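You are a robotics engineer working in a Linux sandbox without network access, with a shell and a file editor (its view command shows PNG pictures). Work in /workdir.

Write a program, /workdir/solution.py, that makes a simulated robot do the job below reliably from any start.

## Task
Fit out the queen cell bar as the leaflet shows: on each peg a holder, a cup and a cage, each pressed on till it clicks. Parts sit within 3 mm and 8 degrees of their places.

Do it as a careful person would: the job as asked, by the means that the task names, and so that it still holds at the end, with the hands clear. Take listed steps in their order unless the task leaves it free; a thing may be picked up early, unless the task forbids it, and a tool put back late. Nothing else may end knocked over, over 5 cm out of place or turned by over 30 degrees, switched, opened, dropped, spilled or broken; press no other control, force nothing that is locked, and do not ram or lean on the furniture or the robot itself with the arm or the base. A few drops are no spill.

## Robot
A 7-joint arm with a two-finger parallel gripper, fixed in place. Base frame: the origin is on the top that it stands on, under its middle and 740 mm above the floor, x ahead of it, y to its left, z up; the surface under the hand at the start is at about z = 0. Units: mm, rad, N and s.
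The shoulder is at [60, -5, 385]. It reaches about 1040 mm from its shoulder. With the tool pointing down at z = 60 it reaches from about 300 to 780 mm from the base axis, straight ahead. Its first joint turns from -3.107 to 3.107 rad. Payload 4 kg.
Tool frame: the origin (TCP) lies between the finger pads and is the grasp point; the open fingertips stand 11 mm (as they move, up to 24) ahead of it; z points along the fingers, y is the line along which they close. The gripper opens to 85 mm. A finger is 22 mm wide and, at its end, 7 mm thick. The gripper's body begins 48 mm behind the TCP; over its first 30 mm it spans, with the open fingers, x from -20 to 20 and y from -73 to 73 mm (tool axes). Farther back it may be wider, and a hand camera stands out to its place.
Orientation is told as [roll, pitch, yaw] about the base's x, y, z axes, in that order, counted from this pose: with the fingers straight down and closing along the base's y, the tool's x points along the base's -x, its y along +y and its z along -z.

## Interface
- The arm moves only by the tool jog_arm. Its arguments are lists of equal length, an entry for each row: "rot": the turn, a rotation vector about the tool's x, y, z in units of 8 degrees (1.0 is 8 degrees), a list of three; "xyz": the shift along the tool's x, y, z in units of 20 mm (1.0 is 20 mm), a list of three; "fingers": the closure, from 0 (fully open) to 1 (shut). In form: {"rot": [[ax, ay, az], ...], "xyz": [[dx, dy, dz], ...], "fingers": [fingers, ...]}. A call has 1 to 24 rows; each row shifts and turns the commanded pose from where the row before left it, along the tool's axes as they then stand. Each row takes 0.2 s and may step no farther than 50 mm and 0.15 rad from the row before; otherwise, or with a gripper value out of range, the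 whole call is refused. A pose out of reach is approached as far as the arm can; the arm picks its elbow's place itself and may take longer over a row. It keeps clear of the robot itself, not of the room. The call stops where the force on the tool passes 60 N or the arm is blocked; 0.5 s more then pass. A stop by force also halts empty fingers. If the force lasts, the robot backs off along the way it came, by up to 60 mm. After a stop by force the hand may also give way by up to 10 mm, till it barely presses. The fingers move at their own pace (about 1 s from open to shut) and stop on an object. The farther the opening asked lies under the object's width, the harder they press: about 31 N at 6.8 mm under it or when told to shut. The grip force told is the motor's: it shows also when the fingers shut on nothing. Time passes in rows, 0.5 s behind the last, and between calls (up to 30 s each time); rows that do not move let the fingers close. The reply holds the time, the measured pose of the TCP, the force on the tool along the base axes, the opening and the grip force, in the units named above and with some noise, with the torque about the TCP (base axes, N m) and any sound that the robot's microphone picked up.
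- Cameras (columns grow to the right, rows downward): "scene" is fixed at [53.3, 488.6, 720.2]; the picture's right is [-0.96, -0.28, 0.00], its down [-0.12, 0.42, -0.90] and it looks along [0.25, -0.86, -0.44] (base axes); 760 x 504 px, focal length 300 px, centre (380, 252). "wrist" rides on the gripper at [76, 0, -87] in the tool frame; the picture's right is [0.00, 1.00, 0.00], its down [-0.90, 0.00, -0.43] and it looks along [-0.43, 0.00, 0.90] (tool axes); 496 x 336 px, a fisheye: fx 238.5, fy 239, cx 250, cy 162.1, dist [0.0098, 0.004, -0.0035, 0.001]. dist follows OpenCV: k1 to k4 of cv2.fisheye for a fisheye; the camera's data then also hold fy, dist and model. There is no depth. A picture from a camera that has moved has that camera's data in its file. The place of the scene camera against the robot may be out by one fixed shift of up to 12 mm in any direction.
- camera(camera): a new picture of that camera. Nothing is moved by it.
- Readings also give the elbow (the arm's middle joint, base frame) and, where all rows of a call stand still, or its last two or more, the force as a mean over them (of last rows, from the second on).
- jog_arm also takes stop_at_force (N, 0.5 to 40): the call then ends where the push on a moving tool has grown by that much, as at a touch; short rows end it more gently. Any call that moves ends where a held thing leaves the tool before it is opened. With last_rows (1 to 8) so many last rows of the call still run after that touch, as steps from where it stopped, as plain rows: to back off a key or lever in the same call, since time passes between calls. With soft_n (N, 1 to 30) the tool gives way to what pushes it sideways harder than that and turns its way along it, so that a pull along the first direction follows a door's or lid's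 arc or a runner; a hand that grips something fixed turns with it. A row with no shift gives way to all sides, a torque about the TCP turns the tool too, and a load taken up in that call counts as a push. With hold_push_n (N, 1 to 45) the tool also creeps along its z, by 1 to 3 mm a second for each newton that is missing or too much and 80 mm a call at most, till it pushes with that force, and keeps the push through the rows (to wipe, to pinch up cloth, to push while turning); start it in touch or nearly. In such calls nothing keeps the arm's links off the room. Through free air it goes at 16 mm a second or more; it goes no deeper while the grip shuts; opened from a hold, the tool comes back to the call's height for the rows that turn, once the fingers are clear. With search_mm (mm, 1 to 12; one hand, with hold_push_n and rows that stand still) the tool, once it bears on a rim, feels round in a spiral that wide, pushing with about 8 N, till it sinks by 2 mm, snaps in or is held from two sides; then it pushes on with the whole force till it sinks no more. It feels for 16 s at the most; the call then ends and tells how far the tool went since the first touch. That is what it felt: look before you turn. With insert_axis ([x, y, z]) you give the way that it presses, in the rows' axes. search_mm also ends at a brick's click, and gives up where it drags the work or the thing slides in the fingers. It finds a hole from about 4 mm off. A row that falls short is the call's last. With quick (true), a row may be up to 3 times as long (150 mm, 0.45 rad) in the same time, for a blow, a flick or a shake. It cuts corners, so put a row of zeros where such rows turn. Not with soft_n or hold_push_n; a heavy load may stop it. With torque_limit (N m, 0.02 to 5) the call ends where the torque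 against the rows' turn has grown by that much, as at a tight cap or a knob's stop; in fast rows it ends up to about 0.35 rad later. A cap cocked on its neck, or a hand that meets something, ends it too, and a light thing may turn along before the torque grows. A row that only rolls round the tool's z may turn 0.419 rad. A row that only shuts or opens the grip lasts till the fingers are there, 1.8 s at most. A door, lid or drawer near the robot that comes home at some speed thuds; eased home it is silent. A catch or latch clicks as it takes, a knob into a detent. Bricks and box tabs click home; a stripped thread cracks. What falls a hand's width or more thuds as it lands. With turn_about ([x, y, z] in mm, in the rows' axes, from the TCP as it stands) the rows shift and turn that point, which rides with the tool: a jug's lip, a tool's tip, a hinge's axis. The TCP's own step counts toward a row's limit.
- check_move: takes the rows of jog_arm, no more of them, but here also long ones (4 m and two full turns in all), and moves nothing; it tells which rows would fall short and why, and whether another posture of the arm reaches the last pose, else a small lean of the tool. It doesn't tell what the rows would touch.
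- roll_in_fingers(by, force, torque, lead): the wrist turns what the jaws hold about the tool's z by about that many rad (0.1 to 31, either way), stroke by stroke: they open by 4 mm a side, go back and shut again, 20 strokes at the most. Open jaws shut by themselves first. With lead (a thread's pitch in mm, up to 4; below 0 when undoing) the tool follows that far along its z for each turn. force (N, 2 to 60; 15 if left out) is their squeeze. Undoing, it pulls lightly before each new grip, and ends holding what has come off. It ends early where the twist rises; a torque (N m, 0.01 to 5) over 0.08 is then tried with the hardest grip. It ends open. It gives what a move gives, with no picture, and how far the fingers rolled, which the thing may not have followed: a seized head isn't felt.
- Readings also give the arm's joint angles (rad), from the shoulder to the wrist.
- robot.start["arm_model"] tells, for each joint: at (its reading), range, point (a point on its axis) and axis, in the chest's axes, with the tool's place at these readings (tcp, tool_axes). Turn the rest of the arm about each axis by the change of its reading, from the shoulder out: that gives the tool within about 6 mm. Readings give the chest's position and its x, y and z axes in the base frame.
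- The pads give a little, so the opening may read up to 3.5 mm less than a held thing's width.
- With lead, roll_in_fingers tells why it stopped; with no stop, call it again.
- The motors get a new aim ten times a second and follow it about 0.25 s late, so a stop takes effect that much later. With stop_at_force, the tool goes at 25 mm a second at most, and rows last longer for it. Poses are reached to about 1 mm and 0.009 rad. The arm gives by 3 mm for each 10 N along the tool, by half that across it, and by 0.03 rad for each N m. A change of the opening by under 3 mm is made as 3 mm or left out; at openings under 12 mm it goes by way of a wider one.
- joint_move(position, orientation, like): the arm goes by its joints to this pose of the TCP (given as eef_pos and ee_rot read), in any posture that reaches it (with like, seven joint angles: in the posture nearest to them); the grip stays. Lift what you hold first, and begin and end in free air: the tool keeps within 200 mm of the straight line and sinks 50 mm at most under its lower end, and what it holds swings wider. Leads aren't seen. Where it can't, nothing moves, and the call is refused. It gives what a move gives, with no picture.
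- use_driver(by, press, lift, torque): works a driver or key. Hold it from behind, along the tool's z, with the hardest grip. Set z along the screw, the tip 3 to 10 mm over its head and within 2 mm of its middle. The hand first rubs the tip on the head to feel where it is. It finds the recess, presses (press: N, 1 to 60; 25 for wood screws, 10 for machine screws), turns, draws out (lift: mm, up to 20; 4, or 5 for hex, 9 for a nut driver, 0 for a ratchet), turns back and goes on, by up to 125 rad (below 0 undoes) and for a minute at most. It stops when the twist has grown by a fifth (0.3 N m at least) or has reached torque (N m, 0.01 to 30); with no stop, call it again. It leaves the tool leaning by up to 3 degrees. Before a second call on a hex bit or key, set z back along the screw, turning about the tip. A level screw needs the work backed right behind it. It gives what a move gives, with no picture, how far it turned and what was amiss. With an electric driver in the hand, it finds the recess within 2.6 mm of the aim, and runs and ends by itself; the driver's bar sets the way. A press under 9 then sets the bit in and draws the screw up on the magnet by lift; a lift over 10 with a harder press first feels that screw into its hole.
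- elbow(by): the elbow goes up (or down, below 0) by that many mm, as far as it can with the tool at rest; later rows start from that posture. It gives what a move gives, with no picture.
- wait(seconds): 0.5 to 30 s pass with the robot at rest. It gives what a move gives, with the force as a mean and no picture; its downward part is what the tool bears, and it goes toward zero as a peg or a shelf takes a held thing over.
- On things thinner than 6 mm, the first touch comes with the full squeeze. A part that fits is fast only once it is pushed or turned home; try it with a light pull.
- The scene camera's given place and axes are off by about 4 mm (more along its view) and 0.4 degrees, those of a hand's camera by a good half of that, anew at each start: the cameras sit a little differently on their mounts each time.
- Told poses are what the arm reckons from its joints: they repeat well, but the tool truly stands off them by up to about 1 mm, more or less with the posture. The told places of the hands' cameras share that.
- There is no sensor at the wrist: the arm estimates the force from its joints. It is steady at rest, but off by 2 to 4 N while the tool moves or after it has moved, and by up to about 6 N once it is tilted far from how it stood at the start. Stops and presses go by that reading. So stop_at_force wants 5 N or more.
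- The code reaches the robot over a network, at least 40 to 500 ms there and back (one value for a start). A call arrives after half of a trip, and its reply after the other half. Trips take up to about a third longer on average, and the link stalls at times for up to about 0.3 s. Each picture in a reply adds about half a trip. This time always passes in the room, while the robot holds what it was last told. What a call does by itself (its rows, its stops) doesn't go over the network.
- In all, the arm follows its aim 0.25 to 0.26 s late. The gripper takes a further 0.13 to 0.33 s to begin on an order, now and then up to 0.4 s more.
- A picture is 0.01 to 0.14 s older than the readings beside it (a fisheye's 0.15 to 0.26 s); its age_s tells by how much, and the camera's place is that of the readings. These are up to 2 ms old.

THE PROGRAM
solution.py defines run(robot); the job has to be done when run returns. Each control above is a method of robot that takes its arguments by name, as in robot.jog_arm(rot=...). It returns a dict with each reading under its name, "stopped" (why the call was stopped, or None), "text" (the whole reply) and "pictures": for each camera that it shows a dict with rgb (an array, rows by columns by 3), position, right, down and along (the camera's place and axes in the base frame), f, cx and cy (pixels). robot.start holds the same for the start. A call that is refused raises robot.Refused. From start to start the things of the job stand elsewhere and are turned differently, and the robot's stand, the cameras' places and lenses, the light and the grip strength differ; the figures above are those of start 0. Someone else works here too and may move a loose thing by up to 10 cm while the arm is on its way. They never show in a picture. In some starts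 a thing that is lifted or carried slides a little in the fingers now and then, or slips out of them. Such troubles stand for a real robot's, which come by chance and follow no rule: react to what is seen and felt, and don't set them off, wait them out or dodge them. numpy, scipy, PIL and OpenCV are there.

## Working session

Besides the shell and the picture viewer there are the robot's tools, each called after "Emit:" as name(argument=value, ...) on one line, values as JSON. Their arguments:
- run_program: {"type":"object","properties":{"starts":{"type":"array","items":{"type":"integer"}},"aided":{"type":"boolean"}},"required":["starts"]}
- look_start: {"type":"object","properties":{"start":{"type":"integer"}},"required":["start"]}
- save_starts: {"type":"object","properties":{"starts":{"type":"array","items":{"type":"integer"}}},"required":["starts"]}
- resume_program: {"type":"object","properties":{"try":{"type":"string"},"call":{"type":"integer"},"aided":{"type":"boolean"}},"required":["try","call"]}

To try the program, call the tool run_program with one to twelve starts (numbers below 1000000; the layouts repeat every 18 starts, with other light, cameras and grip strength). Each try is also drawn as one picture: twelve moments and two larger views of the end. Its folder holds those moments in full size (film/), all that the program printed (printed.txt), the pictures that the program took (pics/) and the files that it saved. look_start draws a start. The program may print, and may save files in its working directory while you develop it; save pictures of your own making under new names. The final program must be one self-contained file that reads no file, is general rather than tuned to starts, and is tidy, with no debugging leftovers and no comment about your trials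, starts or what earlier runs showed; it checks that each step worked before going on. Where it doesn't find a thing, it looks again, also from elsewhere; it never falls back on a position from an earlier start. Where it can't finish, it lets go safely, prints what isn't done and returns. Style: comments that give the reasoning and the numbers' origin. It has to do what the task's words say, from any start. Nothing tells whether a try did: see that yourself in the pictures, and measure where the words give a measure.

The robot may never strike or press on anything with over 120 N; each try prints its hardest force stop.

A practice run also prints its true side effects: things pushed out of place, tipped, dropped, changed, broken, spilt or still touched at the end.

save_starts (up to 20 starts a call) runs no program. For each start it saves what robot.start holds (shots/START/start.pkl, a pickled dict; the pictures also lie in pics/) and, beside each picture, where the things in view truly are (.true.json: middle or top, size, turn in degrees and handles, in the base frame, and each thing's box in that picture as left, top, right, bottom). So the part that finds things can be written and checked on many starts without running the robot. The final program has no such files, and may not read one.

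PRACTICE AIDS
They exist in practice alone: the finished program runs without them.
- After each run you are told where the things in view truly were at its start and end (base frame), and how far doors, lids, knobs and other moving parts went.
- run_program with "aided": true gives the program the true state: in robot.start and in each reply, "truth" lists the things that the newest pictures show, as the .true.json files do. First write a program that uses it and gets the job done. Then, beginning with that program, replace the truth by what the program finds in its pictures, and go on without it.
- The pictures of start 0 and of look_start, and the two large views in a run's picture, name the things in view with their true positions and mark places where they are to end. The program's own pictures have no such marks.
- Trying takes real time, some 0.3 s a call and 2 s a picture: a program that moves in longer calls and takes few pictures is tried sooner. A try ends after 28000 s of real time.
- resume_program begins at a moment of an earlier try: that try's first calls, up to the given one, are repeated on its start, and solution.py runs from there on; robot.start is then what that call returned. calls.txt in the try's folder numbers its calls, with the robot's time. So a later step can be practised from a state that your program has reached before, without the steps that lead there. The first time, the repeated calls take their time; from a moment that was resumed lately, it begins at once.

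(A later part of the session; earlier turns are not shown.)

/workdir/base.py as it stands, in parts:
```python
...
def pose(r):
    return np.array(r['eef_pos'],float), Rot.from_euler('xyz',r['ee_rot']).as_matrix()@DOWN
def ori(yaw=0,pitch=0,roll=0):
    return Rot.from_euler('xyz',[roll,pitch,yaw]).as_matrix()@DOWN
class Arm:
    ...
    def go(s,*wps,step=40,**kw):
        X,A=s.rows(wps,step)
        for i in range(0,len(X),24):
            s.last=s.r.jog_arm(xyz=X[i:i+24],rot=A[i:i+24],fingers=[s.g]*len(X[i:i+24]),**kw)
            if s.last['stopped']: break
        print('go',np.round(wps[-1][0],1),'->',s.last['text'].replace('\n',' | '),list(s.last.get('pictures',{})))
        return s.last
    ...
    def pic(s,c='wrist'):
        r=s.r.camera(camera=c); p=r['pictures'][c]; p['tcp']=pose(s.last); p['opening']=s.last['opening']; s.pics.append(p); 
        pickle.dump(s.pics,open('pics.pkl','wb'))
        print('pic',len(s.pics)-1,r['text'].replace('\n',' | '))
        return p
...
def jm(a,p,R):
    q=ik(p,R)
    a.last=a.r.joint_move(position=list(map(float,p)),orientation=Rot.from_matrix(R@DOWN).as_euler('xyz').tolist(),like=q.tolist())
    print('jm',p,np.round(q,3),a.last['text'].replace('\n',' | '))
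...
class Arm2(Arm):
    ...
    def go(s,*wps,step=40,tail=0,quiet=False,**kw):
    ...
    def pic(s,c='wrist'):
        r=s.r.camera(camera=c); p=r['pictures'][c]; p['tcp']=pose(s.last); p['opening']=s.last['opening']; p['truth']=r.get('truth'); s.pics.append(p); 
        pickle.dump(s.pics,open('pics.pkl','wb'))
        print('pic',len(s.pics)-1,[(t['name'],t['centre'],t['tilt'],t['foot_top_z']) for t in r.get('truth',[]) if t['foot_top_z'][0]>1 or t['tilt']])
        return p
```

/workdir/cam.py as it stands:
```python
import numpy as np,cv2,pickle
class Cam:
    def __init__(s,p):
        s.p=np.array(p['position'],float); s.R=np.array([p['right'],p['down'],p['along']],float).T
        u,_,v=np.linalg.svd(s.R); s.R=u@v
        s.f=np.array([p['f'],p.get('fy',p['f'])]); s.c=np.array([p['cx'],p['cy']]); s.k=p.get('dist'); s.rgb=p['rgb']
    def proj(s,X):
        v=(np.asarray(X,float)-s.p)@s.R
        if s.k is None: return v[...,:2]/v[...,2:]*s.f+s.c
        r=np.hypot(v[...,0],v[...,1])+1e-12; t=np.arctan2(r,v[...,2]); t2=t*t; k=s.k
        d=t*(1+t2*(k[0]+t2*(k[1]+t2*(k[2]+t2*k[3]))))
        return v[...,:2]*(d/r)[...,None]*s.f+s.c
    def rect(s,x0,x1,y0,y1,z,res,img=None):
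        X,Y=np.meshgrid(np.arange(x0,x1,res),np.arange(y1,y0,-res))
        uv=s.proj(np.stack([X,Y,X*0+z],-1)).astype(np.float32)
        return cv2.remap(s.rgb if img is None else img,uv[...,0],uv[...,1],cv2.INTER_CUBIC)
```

```bash
cd /workdir; sed -n '3,$p' runs/005_start0/printed.txt | sed -e 's/| mean force[^|]*//; s/| torque[^|]*//; s/eef_pos: //; s/wrist_force: /F/; s/opening: /o/; s/finger_force: /g/; s/, /,/g' | cut -c1-200
```

```text
holder
go [573. -95.  69.] [573.0,-95.0,69.6] | F[0.0,-0.7,0.3] | o40.1 | g0.1
pic 0 []
go [573. -95.  29.] [573.9,-95.1,29.3] | F[0.3,-0.7,2.1] | o40.1 | g0.0
pic 1 []
width 12 [574.0,-95.2,29.5] | F[0.1,-0.8,2.2] | o19.0 | g30.5
pic 2 []
go [573. -95. 200.] [573.4,-95.2,200.9] | F[0.4,-1.0,-0.4] | o19.0 | g31.0
pic 3 [('cup holder',[572.0,-95.0,182.0],0,[171.0,192.0])]
go [526.8  64.7  80. ] [527.4,64.5,80.6] | F[0.8,-0.5,1.1] | o19.0 | g30.8
pic 4 [('cup holder',[526.0,65.0,61.0],0,[51.0,71.0])]
off (5,0)
go [531.8  64.7  60. ] [532.9,64.7,73.5] | F[0.1,-2.5,2.8] | o19.0 | g31.2 | stopped in row 12: the force on the tool changed by as much as was asked; the commanded pose now lies on the row's line,as 
off (3,0)
go [529.8  64.7  60. ] [528.9,64.6,72.2] | F[0.1,-1.2,0.2] | o19.0 | g30.7 | stopped in row 12: the force on the tool changed by as much as was asked; the commanded pose now lies on the row's line,as 
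off (2,0)
go [528.8  64.7  60. ] [529.1,64.7,72.4] | F[1.3,-1.9,2.1] | o19.0 | g30.7 | stopped in row 12: the force on the tool changed by as much as was asked; the commanded pose now lies on the row's line,as 
off (-2,0)
go [524.8  64.7  60. ] [525.8,64.5,73.5] | F[1.0,-1.6,0.7] | o19.0 | g30.4 | stopped in row 12: the force on the tool changed by as much as was asked; the commanded pose now lies on the row's line,as 
off (1,0)
go [527.8  64.7  60. ] [527.8,64.6,71.5] | F[1.1,-0.9,1.1] | o18.7 | g30.4 | stopped in row 16: the force on the tool changed by as much as was asked; the commanded pose now lies on the row's line,as 
off (-1,0)
go [525.8  64.7  60. ] [526.5,64.9,71.3] | F[3.3,-1.3,0.3] | o18.7 | g30.8 | stopped in row 16: the force on the tool changed by as much as was asked; the commanded pose now lies on the row's line,as 
off (0,1)
go [526.8  65.7  60. ] [526.4,65.6,73.6] | F[0.8,-1.1,0.5] | o18.7 | g31.4 | stopped in row 10: the force on the tool changed by as much as was asked; the commanded pose now lies on the row's line,as 
off (0,-1)
go [526.8  63.7  60. ] [526.6,65.0,71.7] | F[0.4,-0.3,0.6] | o18.7 | g30.5 | stopped in row 14: the force on the tool changed by as much as was asked; the commanded pose now lies on the row's line,as 
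off (0,0)
go [526.8  64.7  60. ] [526.6,65.0,72.3] | F[-0.6,-0.5,2.8] | o18.7 | g30.9 | stopped in row 13: the force on the tool changed by as much as was asked; the commanded pose now lies on the row's line,as
pic 5 [('cup holder',[526.0,65.0,53.0],9,[41.0,65.0])]
go [526.8  64.7  71.3] [526.3,64.8,72.1] | F[0.1,1.4,3.2] | o18.7 | g30.9
go [526.8  64.7  70.3] [526.3,64.5,71.8] | F[-0.4,1.3,4.6] | o18.7 | g31.3
go [526.8  64.7  69.3] [526.3,64.5,71.4] | F[-0.8,1.1,7.0] | o18.7 | g30.9
go [526.8  64.7  68.3] [526.3,64.5,71.3] | F[-0.9,1.0,7.5] | o18.7 | g30.9
go [526.8  64.7  67.3] [526.3,64.5,71.0] | F[-1.4,0.6,9.2] | o18.7 | g30.5
go [526.8  64.7  66.3] [526.4,64.5,70.4] | F[-1.4,0.3,10.5] | o18.7 | g31.0
go [526.8  64.7  65.3] [526.4,64.5,70.1] | F[-1.9,0.3,11.8] | o18.7 | g30.4
go [526.8  64.7  64.3] [526.6,64.6,69.3] | F[-2.5,0.5,13.3] | o18.7 | g30.7
go [526.8  64.7  63.3] [526.6,64.6,69.1] | F[-2.9,0.6,14.0] | o18.7 | g30.6
go [526.8  64.7  62.3] [526.5,64.7,69.0] | F[-2.8,0.9,15.5] | o18.7 | g30.8
go [526.8  64.7  61.3] [527.1,64.6,66.8] | F[-1.9,0.0,14.8] | o18.7 | g30.1
dict_keys(['stopped','text','time','eef_pos','ee_rot','wrist_force','mean force','torque','opening','finger_force','joint angles','elbow',"joints allow a turn about the tool's z of",'chest position','
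pic 6 [('cup holder',[526.0,65.0,48.0],8,[36.0,60.0])]
width 40 [527.0,64.6,66.7] | F[0.7,-1.5,1.5] | o40.1 | g0.0
go [526.8  64.7 100. ] [526.0,62.9,94.4] | F[-0.4,-1.6,0.6] | o40.1 | g0.0
pic 7 [('cup holder',[526.0,65.0,48.0],8,[36.0,60.0])]
cup
go [591. -21.  74.] [589.7,-22.7,68.5] | F[-0.8,-2.1,1.8] | o29.9 | g0.0
pic 8 [('cup holder',[526.0,65.0,48.0],8,[36.0,60.0])]
go [591. -21.  34.] [590.0,-23.2,28.6] | F[0.9,-1.1,1.6] | o29.9 | g0.0
pic 9 [('cup holder',[526.0,65.0,48.0],8,[36.0,60.0])]
width 7 [590.2,-23.2,28.8] | F[0.8,-1.0,1.8] | o12.2 | g18.0
pic 10 [('cup holder',[526.0,65.0,48.0],8,[36.0,60.0]),('cell cup',[591.0,-23.0,9.0],1,[0.0,17.0])]
go [591. -21. 200.] [589.7,-22.4,194.8] | F[1.2,-1.4,0.2] | o12.2 | g17.9
pic 11 [('cup holder',[526.0,65.0,48.0],8,[36.0,60.0]),('cell cup',[590.0,-22.0,175.0],1,[166.0,183.0])]
go [526.8  64.7 100. ] [525.5,63.5,94.1] | F[0.6,-1.5,2.1] | o12.2 | g18.4
pic 12 [('cup holder',[526.0,65.0,48.0],8,[36.0,60.0]),('cell cup',[526.0,64.0,74.0],0,[66.0,83.0])]
off (5,0)
go [531.8  64.7  78. ] [531.5,63.0,86.8] | F[1.1,-1.1,1.9] | o12.2 | g18.4 | stopped in row 12: the force on the tool changed by as much as was asked; the commanded pose now lies on the row's line,as 
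off (3,0)
go [529.8  64.7  78. ] [529.6,65.1,86.1] | F[1.1,-1.5,1.0] | o12.2 | g18.2 | stopped in row 20: the force on the tool changed by as much as was asked; the commanded pose now lies on the row's line,as 
off (2,0)
go [528.8  64.7  78. ] [529.2,64.4,85.8] | F[0.5,-1.0,2.1] | o12.2 | g17.9 | heard: snap | stopped in row 19: the force on the tool changed by as much as was asked; the commanded pose now lies on the 
off (-2,0)
go [524.8  64.7  78. ] [524.2,64.8,85.8] | F[1.1,-1.9,3.2] | o12.2 | g18.4 | stopped in row 19: the force on the tool changed by as much as was asked; the commanded pose now lies on the row's line,as 
off (1,0)
go [527.8  64.7  78. ] [527.4,64.7,81.6] | F[0.8,-0.7,1.4] | o12.2 | g18.2 | stopped in row 24: the force on the tool changed by as much as was asked; the commanded pose now lies on the row's line,as 
off (-1,0)
go [525.8  64.7  78. ] [526.5,64.8,81.7] | F[0.4,-1.6,2.8] | o12.2 | g17.8 | stopped in row 23: the force on the tool changed by as much as was asked; the commanded pose now lies on the row's line,as 
off (0,1)
go [526.8  65.7  78. ] [526.5,65.1,81.7] | F[0.1,-1.2,2.3] | o12.2 | g18.5 | stopped in row 23: the force on the tool changed by as much as was asked; the commanded pose now lies on the row's line,as 
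off (0,-1)
go [526.8  63.7  78. ] [526.7,64.1,81.7] | F[-0.3,-1.5,2.6] | o12.2 | g18.6 | stopped in row 24: the force on the tool changed by as much as was asked; the commanded pose now lies on the row's line,as
off (0,0)
go [526.8  64.7  78. ] [526.7,65.0,81.5] | F[1.4,-0.8,2.1] | o12.2 | g18.1 | stopped in row 24: the force on the tool changed by as much as was asked; the commanded pose now lies on the row's line,as 
pic 13 [('cup holder',[527.0,65.0,47.0],0,[37.0,57.0]),('cell cup',[527.0,65.0,62.0],0,[53.0,70.0])]
go [526.8  64.7  80.5] [526.7,65.0,81.4] | F[0.6,-2.0,4.7] | o12.2 | g18.7
go [526.8  64.7  79.5] [526.7,65.0,81.4] | F[-0.1,-2.3,7.0] | o12.2 | g18.1
go [526.8  64.7  78.5] [526.9,65.1,81.3] | F[-0.5,-2.2,8.7] | o12.2 | g18.0
go [526.8  64.7  77.5] [527.3,65.1,81.1] | F[-0.4,-2.1,10.5] | o12.2 | g18.5
go [526.8  64.7  76.5] [527.8,65.1,80.9] | F[-0.7,-2.5,12.2] | o12.2 | g18.8
go [526.8  64.7  75.5] [527.6,65.1,80.8] | F[-0.2,-2.2,12.2] | o12.2 | g18.3
go [526.8  64.7  74.5] [527.4,65.0,80.7] | F[-0.9,-2.3,13.7] | o12.2 | g18.1
go [526.8  64.7  73.5] [527.4,65.0,80.5] | F[-2.7,-2.7,16.4] | o12.2 | g17.7
go [526.8  64.7  72.5] [527.3,65.0,80.5] | F[-3.4,-3.0,18.9] | o12.2 | g17.8
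go [526.8  64.7  71.5] [527.3,65.0,80.4] | F[-4.2,-3.0,21.0] | o12.2 | g18.4
go [526.8  64.7  70.5] [527.2,65.0,80.3] | F[-4.7,-3.0,23.0] | o12.2 | g18.3
dict_keys(['stopped','text','time','eef_pos','ee_rot','wrist_force','mean force','torque','opening','finger_force','joint angles','elbow',"joints allow a turn about the tool's z of",'chest position','
pic 14 [('cup holder',[527.0,65.0,46.0],1,[36.0,56.0]),('cell cup',[527.0,65.0,60.0],0,[52.0,69.0])]
width 30 [527.0,64.9,80.4] | F[0.3,-2.1,2.6] | o29.9 | g0.0
go [526.8  64.7 120. ] [526.7,64.7,109.9] | F[0.1,-1.3,0.2] | o29.9 | g0.1
pic 15 [('cup holder',[527.0,65.0,46.0],0,[36.0,56.0]),('cell cup',[527.0,65.0,59.0],0,[50.0,67.0])]
cage
go [580. 245. 114.] [580.5,245.1,104.6] | F[0.6,-1.4,1.3] | o44.9 | g0.1
pic 16 [('cup holder',[527.0,65.0,46.0],0,[36.0,56.0]),('cell cup',[527.0,65.0,59.0],0,[50.0,67.0])]
go [580. 245.  74.] [580.4,245.2,64.5] | F[1.7,-0.9,2.3] | o44.9 | g0.1
pic 17 [('cup holder',[527.0,65.0,46.0],0,[36.0,56.0]),('cell cup',[527.0,65.0,59.0],0,[50.0,67.0])]
width 19 [580.5,245.2,64.7] | F[1.7,-0.9,2.3] | o24.1 | g17.7
pic 18 [('cup holder',[527.0,65.0,46.0],0,[36.0,56.0]),('cell cup',[527.0,65.0,59.0],0,[50.0,67.0])]
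go [580. 245. 200.] [581.1,244.8,190.4] | F[-0.4,-1.7,0.3] | o24.1 | g17.9
pic 19 [('roller cage',[580.0,245.0,162.0],0,[126.0,198.0]),('cup holder',[527.0,65.0,46.0],0,[36.0,56.0]),('cell cup',[527.0,65.0,59.0],0,[50.0,67.0])]
go [526.8  64.7 150. ] [527.0,64.0,140.1] | F[2.0,-1.4,1.2] | o24.1 | g18.0
pic 20 [('roller cage',[527.0,64.0,112.0],0,[76.0,148.0]),('cup holder',[527.0,65.0,46.0],0,[36.0,56.0])]
off (5,0)
go [531.8  64.7 112. ] [532.5,64.6,120.4] | F[1.2,-2.3,1.7] | o24.1 | g17.9 | stopped in row 15: the force on the tool changed by as much as was asked; the commanded pose now lies on the row's line,as
off (3,0)
go [529.8  64.7 112. ] [529.3,64.2,111.6] | F[-1.8,-2.4,2.0] | o24.1 | g17.6
off (2,0)
go [528.8  64.7 112. ] [528.7,64.3,111.7] | F[0.7,-1.7,2.8] | o24.1 | g18.0
off (-2,0)
go [524.8  64.7 112. ] [524.3,64.2,121.0] | F[0.2,-1.2,2.7] | o24.1 | g17.3 | stopped in row 20: the force on the tool changed by as much as was asked; the commanded pose now lies on the row's line,as
off (1,0)
go [527.8  64.7 112. ] [527.7,64.9,110.8] | F[0.4,-1.0,1.6] | o24.1 | g18.0
off (-1,0)
go [525.8  64.7 112. ] [526.5,64.7,110.8] | F[2.1,-1.5,2.2] | o24.1 | g18.1
off (0,1)
go [526.8  65.7 112. ] [527.1,65.5,110.4] | F[0.2,-3.2,4.4] | o24.1 | g17.9
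off (0,-1)
go [526.8  63.7 112. ] [526.8,63.9,110.2] | F[1.0,-0.7,2.0] | o24.1 | g17.7
off (0,0)
go [526.8  64.7 112. ] [526.8,64.9,109.6] | F[1.0,-1.0,2.8] | o24.1 | g17.6
pic 21 [('roller cage',[527.0,65.0,81.0],1,[45.0,117.0]),('cup holder',[527.0,65.0,46.0],1,[36.0,56.0])]
go [526.8  64.7 108.6] [527.0,64.7,106.1] | F[0.8,-0.8,1.8] | o24.1 | g18.1
go [526.8  64.7 107.6] [527.1,64.7,105.9] | F[0.8,-0.7,4.4] | o24.1 | g17.6
go [526.8  64.7 106.6] [527.1,64.7,105.9] | F[0.3,-0.9,6.6] | o24.1 | g17.8
go [526.8  64.7 105.6] [527.2,64.7,105.9] | F[0.3,-0.8,6.6] | o24.1 | g17.5
go [526.8  64.7 104.6] [527.3,64.7,105.8] | F[-0.3,-0.9,8.6] | o24.1 | g17.2
go [526.8  64.7 103.6] [527.6,64.8,105.8] | F[-0.5,-1.0,10.4] | o24.1 | g17.7
go [526.8  64.7 102.6] [528.1,64.7,105.7] | F[-1.1,-1.8,12.4] | o24.1 | g17.7
go [526.8  64.7 101.6] [528.2,64.6,105.6] | F[-0.9,-0.9,14.8] | o24.1 | g18.0
go [526.8  64.7 100.6] [528.6,64.9,105.4] | F[-1.0,-2.1,16.3] | o24.1 | g18.0
go [526.8  64.7  99.6] [528.9,64.7,104.3] | F[-2.7,-2.1,17.0] | o24.1 | g17.3 | heard: snap
go [526.8  64.7  98.6] [528.8,64.7,104.2] | F[-1.9,-2.7,18.5] | o24.1 | g17.9
dict_keys(['stopped','text','time','eef_pos','ee_rot','wrist_force','mean force','torque','opening','finger_force','joint angles','elbow',"joints allow a turn about the tool's z of",'chest position','
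pic 22 [('roller cage',[528.0,65.0,76.0],2,[39.0,113.0]),('cup holder',[527.0,65.0,46.0],1,[36.0,56.0])]
width 45 [528.4,64.8,104.2] | F[-0.1,-1.8,2.4] | o45.2 | g0.0
go [526.8  64.7 170. ] [526.2,65.2,162.1] | F[0.9,-0.8,1.1] | o45.2 | g0.0
pic 23 [('roller cage',[527.0,65.0,76.0],1,[40.0,112.0]),('cup holder',[527.0,65.0,46.0],1,[36.0,56.0])]
go [526.8  64.7 220. ] [526.8,64.4,212.0] | F[0.1,-1.4,0.1] | o45.2 | g0.0
pic 24 [('roller cage',[527.0,65.0,76.0],1,[40.0,112.0]),('cup holder',[527.0,65.0,46.0],1,[36.0,56.0])]
```

```bash
cd /workdir; grep -m1 'stopped in' runs/005_start0/printed.txt | sed 's/.*stopped in/stopped in/'; cat > mc.py <<'E'
import pickle,sys,numpy as np,cv2
P=pickle.load(open(sys.argv[1],'rb'))
idx=eval(sys.argv[2]); sc=float(sys.argv[3]); nc=int(sys.argv[4]); x0,x1,y0,y1=eval(sys.argv[5]) if len(sys.argv)>5 else (190,310,120,250)
ims=[]
for i in idx:
    im=cv2.resize(P[i]['rgb'][y0:y1,x0:x1],None,fx=sc,fy=sc,interpolation=cv2.INTER_CUBIC)
    cv2.putText(im,str(i),(3,15),0,.5,(255,0,0),1); ims.append(im)
while len(ims)%nc: ims.append(ims[0]*0)
cv2.imwrite('tmp/m.png',np.vstack([np.hstack(ims[i:i+nc]) for i in range(0,len(ims),nc)])[...,::-1])
E
python mc.py runs/005_start0/pics.pkl '[0,1,3,4,5,7,8,9,11,12,13,15,16,17,19,20,22,23]' 2.4 6
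```

```text
stopped in row 12: the force on the tool changed by as much as was asked; the commanded pose now lies on the row's line, as far along as the tool got
```

View /workdir/tmp/m.png

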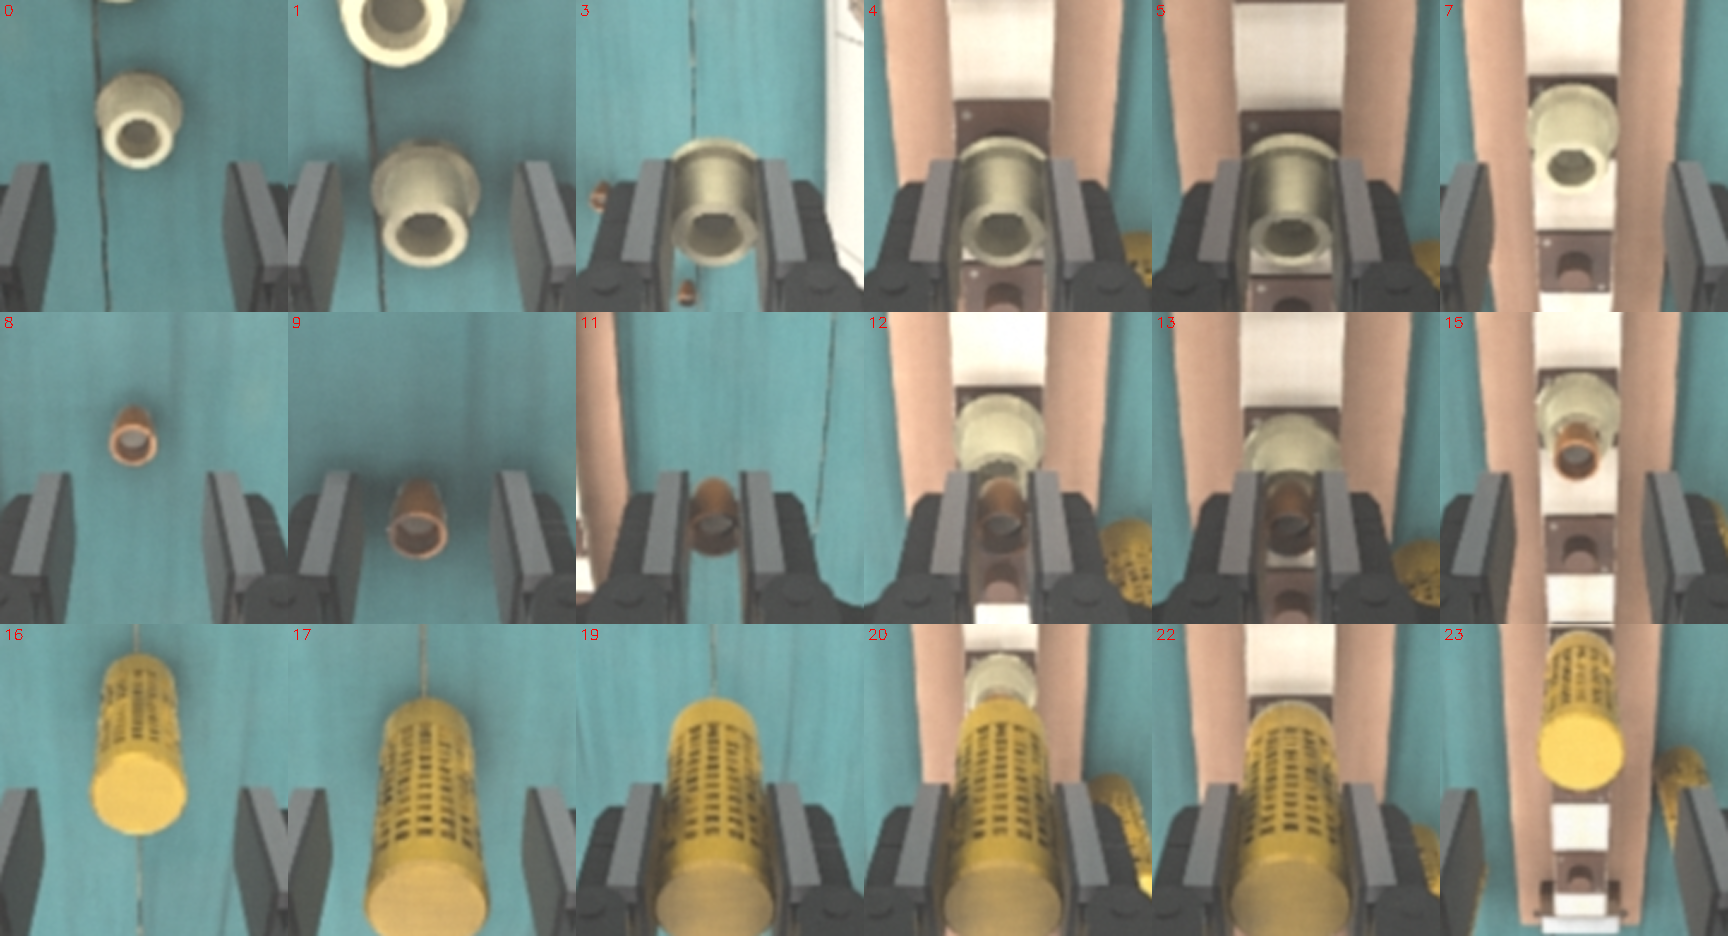

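```bash
cd /workdir
cat > bar0.py <<'E'
from cam import *
import time
def find_bar(c):
    res=2.5; x0,x1,y0,y1=60,940,-500,760
    X,Y=np.meshgrid(np.arange(x0,x1,res),np.arange(y0,y1,res))
    uv=c.proj(np.stack([X,Y,X*0+35],-1)).astype(np.float32)
    im=cv2.GaussianBlur(cv2.remap(c.rgb,uv[...,0],uv[...,1],cv2.INTER_LINEAR).astype(np.float32),(0,0),1.2)+5
    r,g,b=cv2.split(im)
    L=np.log(g+b); red=(r-g)/(r+g)
    def at(m,d): return cv2.warpAffine(m,np.float32([[1,0,-d[0]/res],[0,1,-d[1]/res]]),m.shape[::-1],flags=cv2.INTER_NEAREST)
    best=[]
    for yaw in np.radians(np.arange(-90,90,3)):
        u=np.array([np.cos(yaw),np.sin(yaw)]); n=np.array([-u[1],u[0]])
        plate=np.clip(red/.04,0,1)
        e=sum(np.clip((at(L,s*22*u)-L)/.5,-.5,1)*(np.abs(at(red,s*22*u))<.08) for s in (-1,1))*plate
        s=sum(at(e,k*54*u) for k in (-1.5,-.5,.5,1.5))
        s=cv2.GaussianBlur(s,(0,0),1.5)
        best.append((s,yaw))
    S=np.array([b[0] for b in best]); k,i,j=np.unravel_index(S.argmax(),S.shape)
    M=S.max(0); far=np.hypot(X-X[i,j],Y-Y[i,j])>200
    return X[i,j],Y[i,j],round(np.degrees(best[k][1])),S.max().round(1),M[far].max().round(1)
if __name__=='__main__':
  for s in range(18):
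    d=pickle.load(open(f'shots/{s}/start.pkl','rb')); t=time.time()
    print(s,*find_bar(Cam(d['pictures']['scene'])),'|',*find_bar(Cam(d['pictures']['wrist'])),round(time.time()-t,1))
E
python bar0.py
```

```text
0 500.0 72.5 0 7.9 4.4 | 497.5 60.0 0 7.9 4.0 0.6
1 497.5 25.0 0 7.9 3.7 | 502.5 12.5 0 7.9 3.6 0.7
2 450.0 -37.5 0 8.0 4.0 | 450.0 -40.0 3 7.8 4.7 0.6
3 295.0 397.5 48 7.9 3.6 | 345.0 430.0 51 4.4 3.4 0.5
4 502.5 12.5 0 7.9 3.8 | 500.0 15.0 0 7.9 3.9 0.3
5 497.5 120.0 0 7.9 3.7 | 497.5 115.0 0 7.9 3.3 0.4
6 447.5 70.0 0 7.8 4.0 | 445.0 62.5 0 7.9 4.1 0.4
7 495.0 32.5 0 8.0 3.8 | 500.0 10.0 0 7.9 4.5 0.5
8 497.5 35.0 0 7.9 4.0 | 500.0 15.0 0 7.9 3.9 0.5
9 487.5 122.5 0 7.9 4.1 | 500.0 115.0 0 7.9 3.0 0.4
10 502.5 27.5 0 7.9 4.4 | 500.0 15.0 0 7.9 3.9 0.4
11 450.0 22.5 0 7.9 3.7 | 450.0 15.0 -3 7.9 4.3 0.4
12 367.5 327.5 42 7.9 4.3 | 810.0 -452.5 -6 4.5 4.3 0.4
13 447.5 107.5 0 7.9 3.6 | 505.0 112.5 0 6.7 3.6 0.5
14 507.5 107.5 0 7.9 4.0 | 500.0 110.0 0 7.9 3.2 0.5
15 377.5 262.5 48 7.9 4.3 | 377.5 255.0 48 6.5 3.7 0.4
16 457.5 67.5 0 8.0 4.2 | 450.0 67.5 0 7.9 3.8 0.4
17 500.0 110.0 0 8.0 3.8 | 500.0 115.0 0 7.9 5.2 0.4
```

```bash
cd /workdir; (cat base.py cam.py; sed -n '3,/^if __name/p' bar0.py | head -n -1) > solution.py; cat >> solution.py <<'E'
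def run(robot):
    a=Arm2(robot)
    p,R=pose(robot.start)
    a.go(([p[0],p[1],390],R),quiet=True)
    x,y,yaw,_,_=find_bar(Cam(a.pic('scene'))); yaw=np.radians(yaw)
    c=np.array([x,y]);u=np.array([np.cos(yaw),np.sin(yaw)]); n=np.array([-u[1],u[0]])
    def at(s,t,z,dy,pitch=0): return np.r_[c+s*u+t*n,z],ori(yaw+np.pi+dy,pitch)
    a.go((np.r_[c,390],R),quiet=True)
    jm(a,*at(0,0,390,0)); a.cmd=None
    h=np.pi/2
    for v in [(-20,0,300,0),(-170,0,240,0),(-130,50,260,-h),(-30,10,120,-h),(130,50,260,-h),(220,0,260,0,.4),(20,0,120,0),(-60,0,120,0),(30,-10,120,h),(130,-50,260,h),(-130,-50,260,h)]:
        r=a.go(at(*v),tail=3); print(r['joint angles']); a.pic()
E
```

```text
(no output)
```

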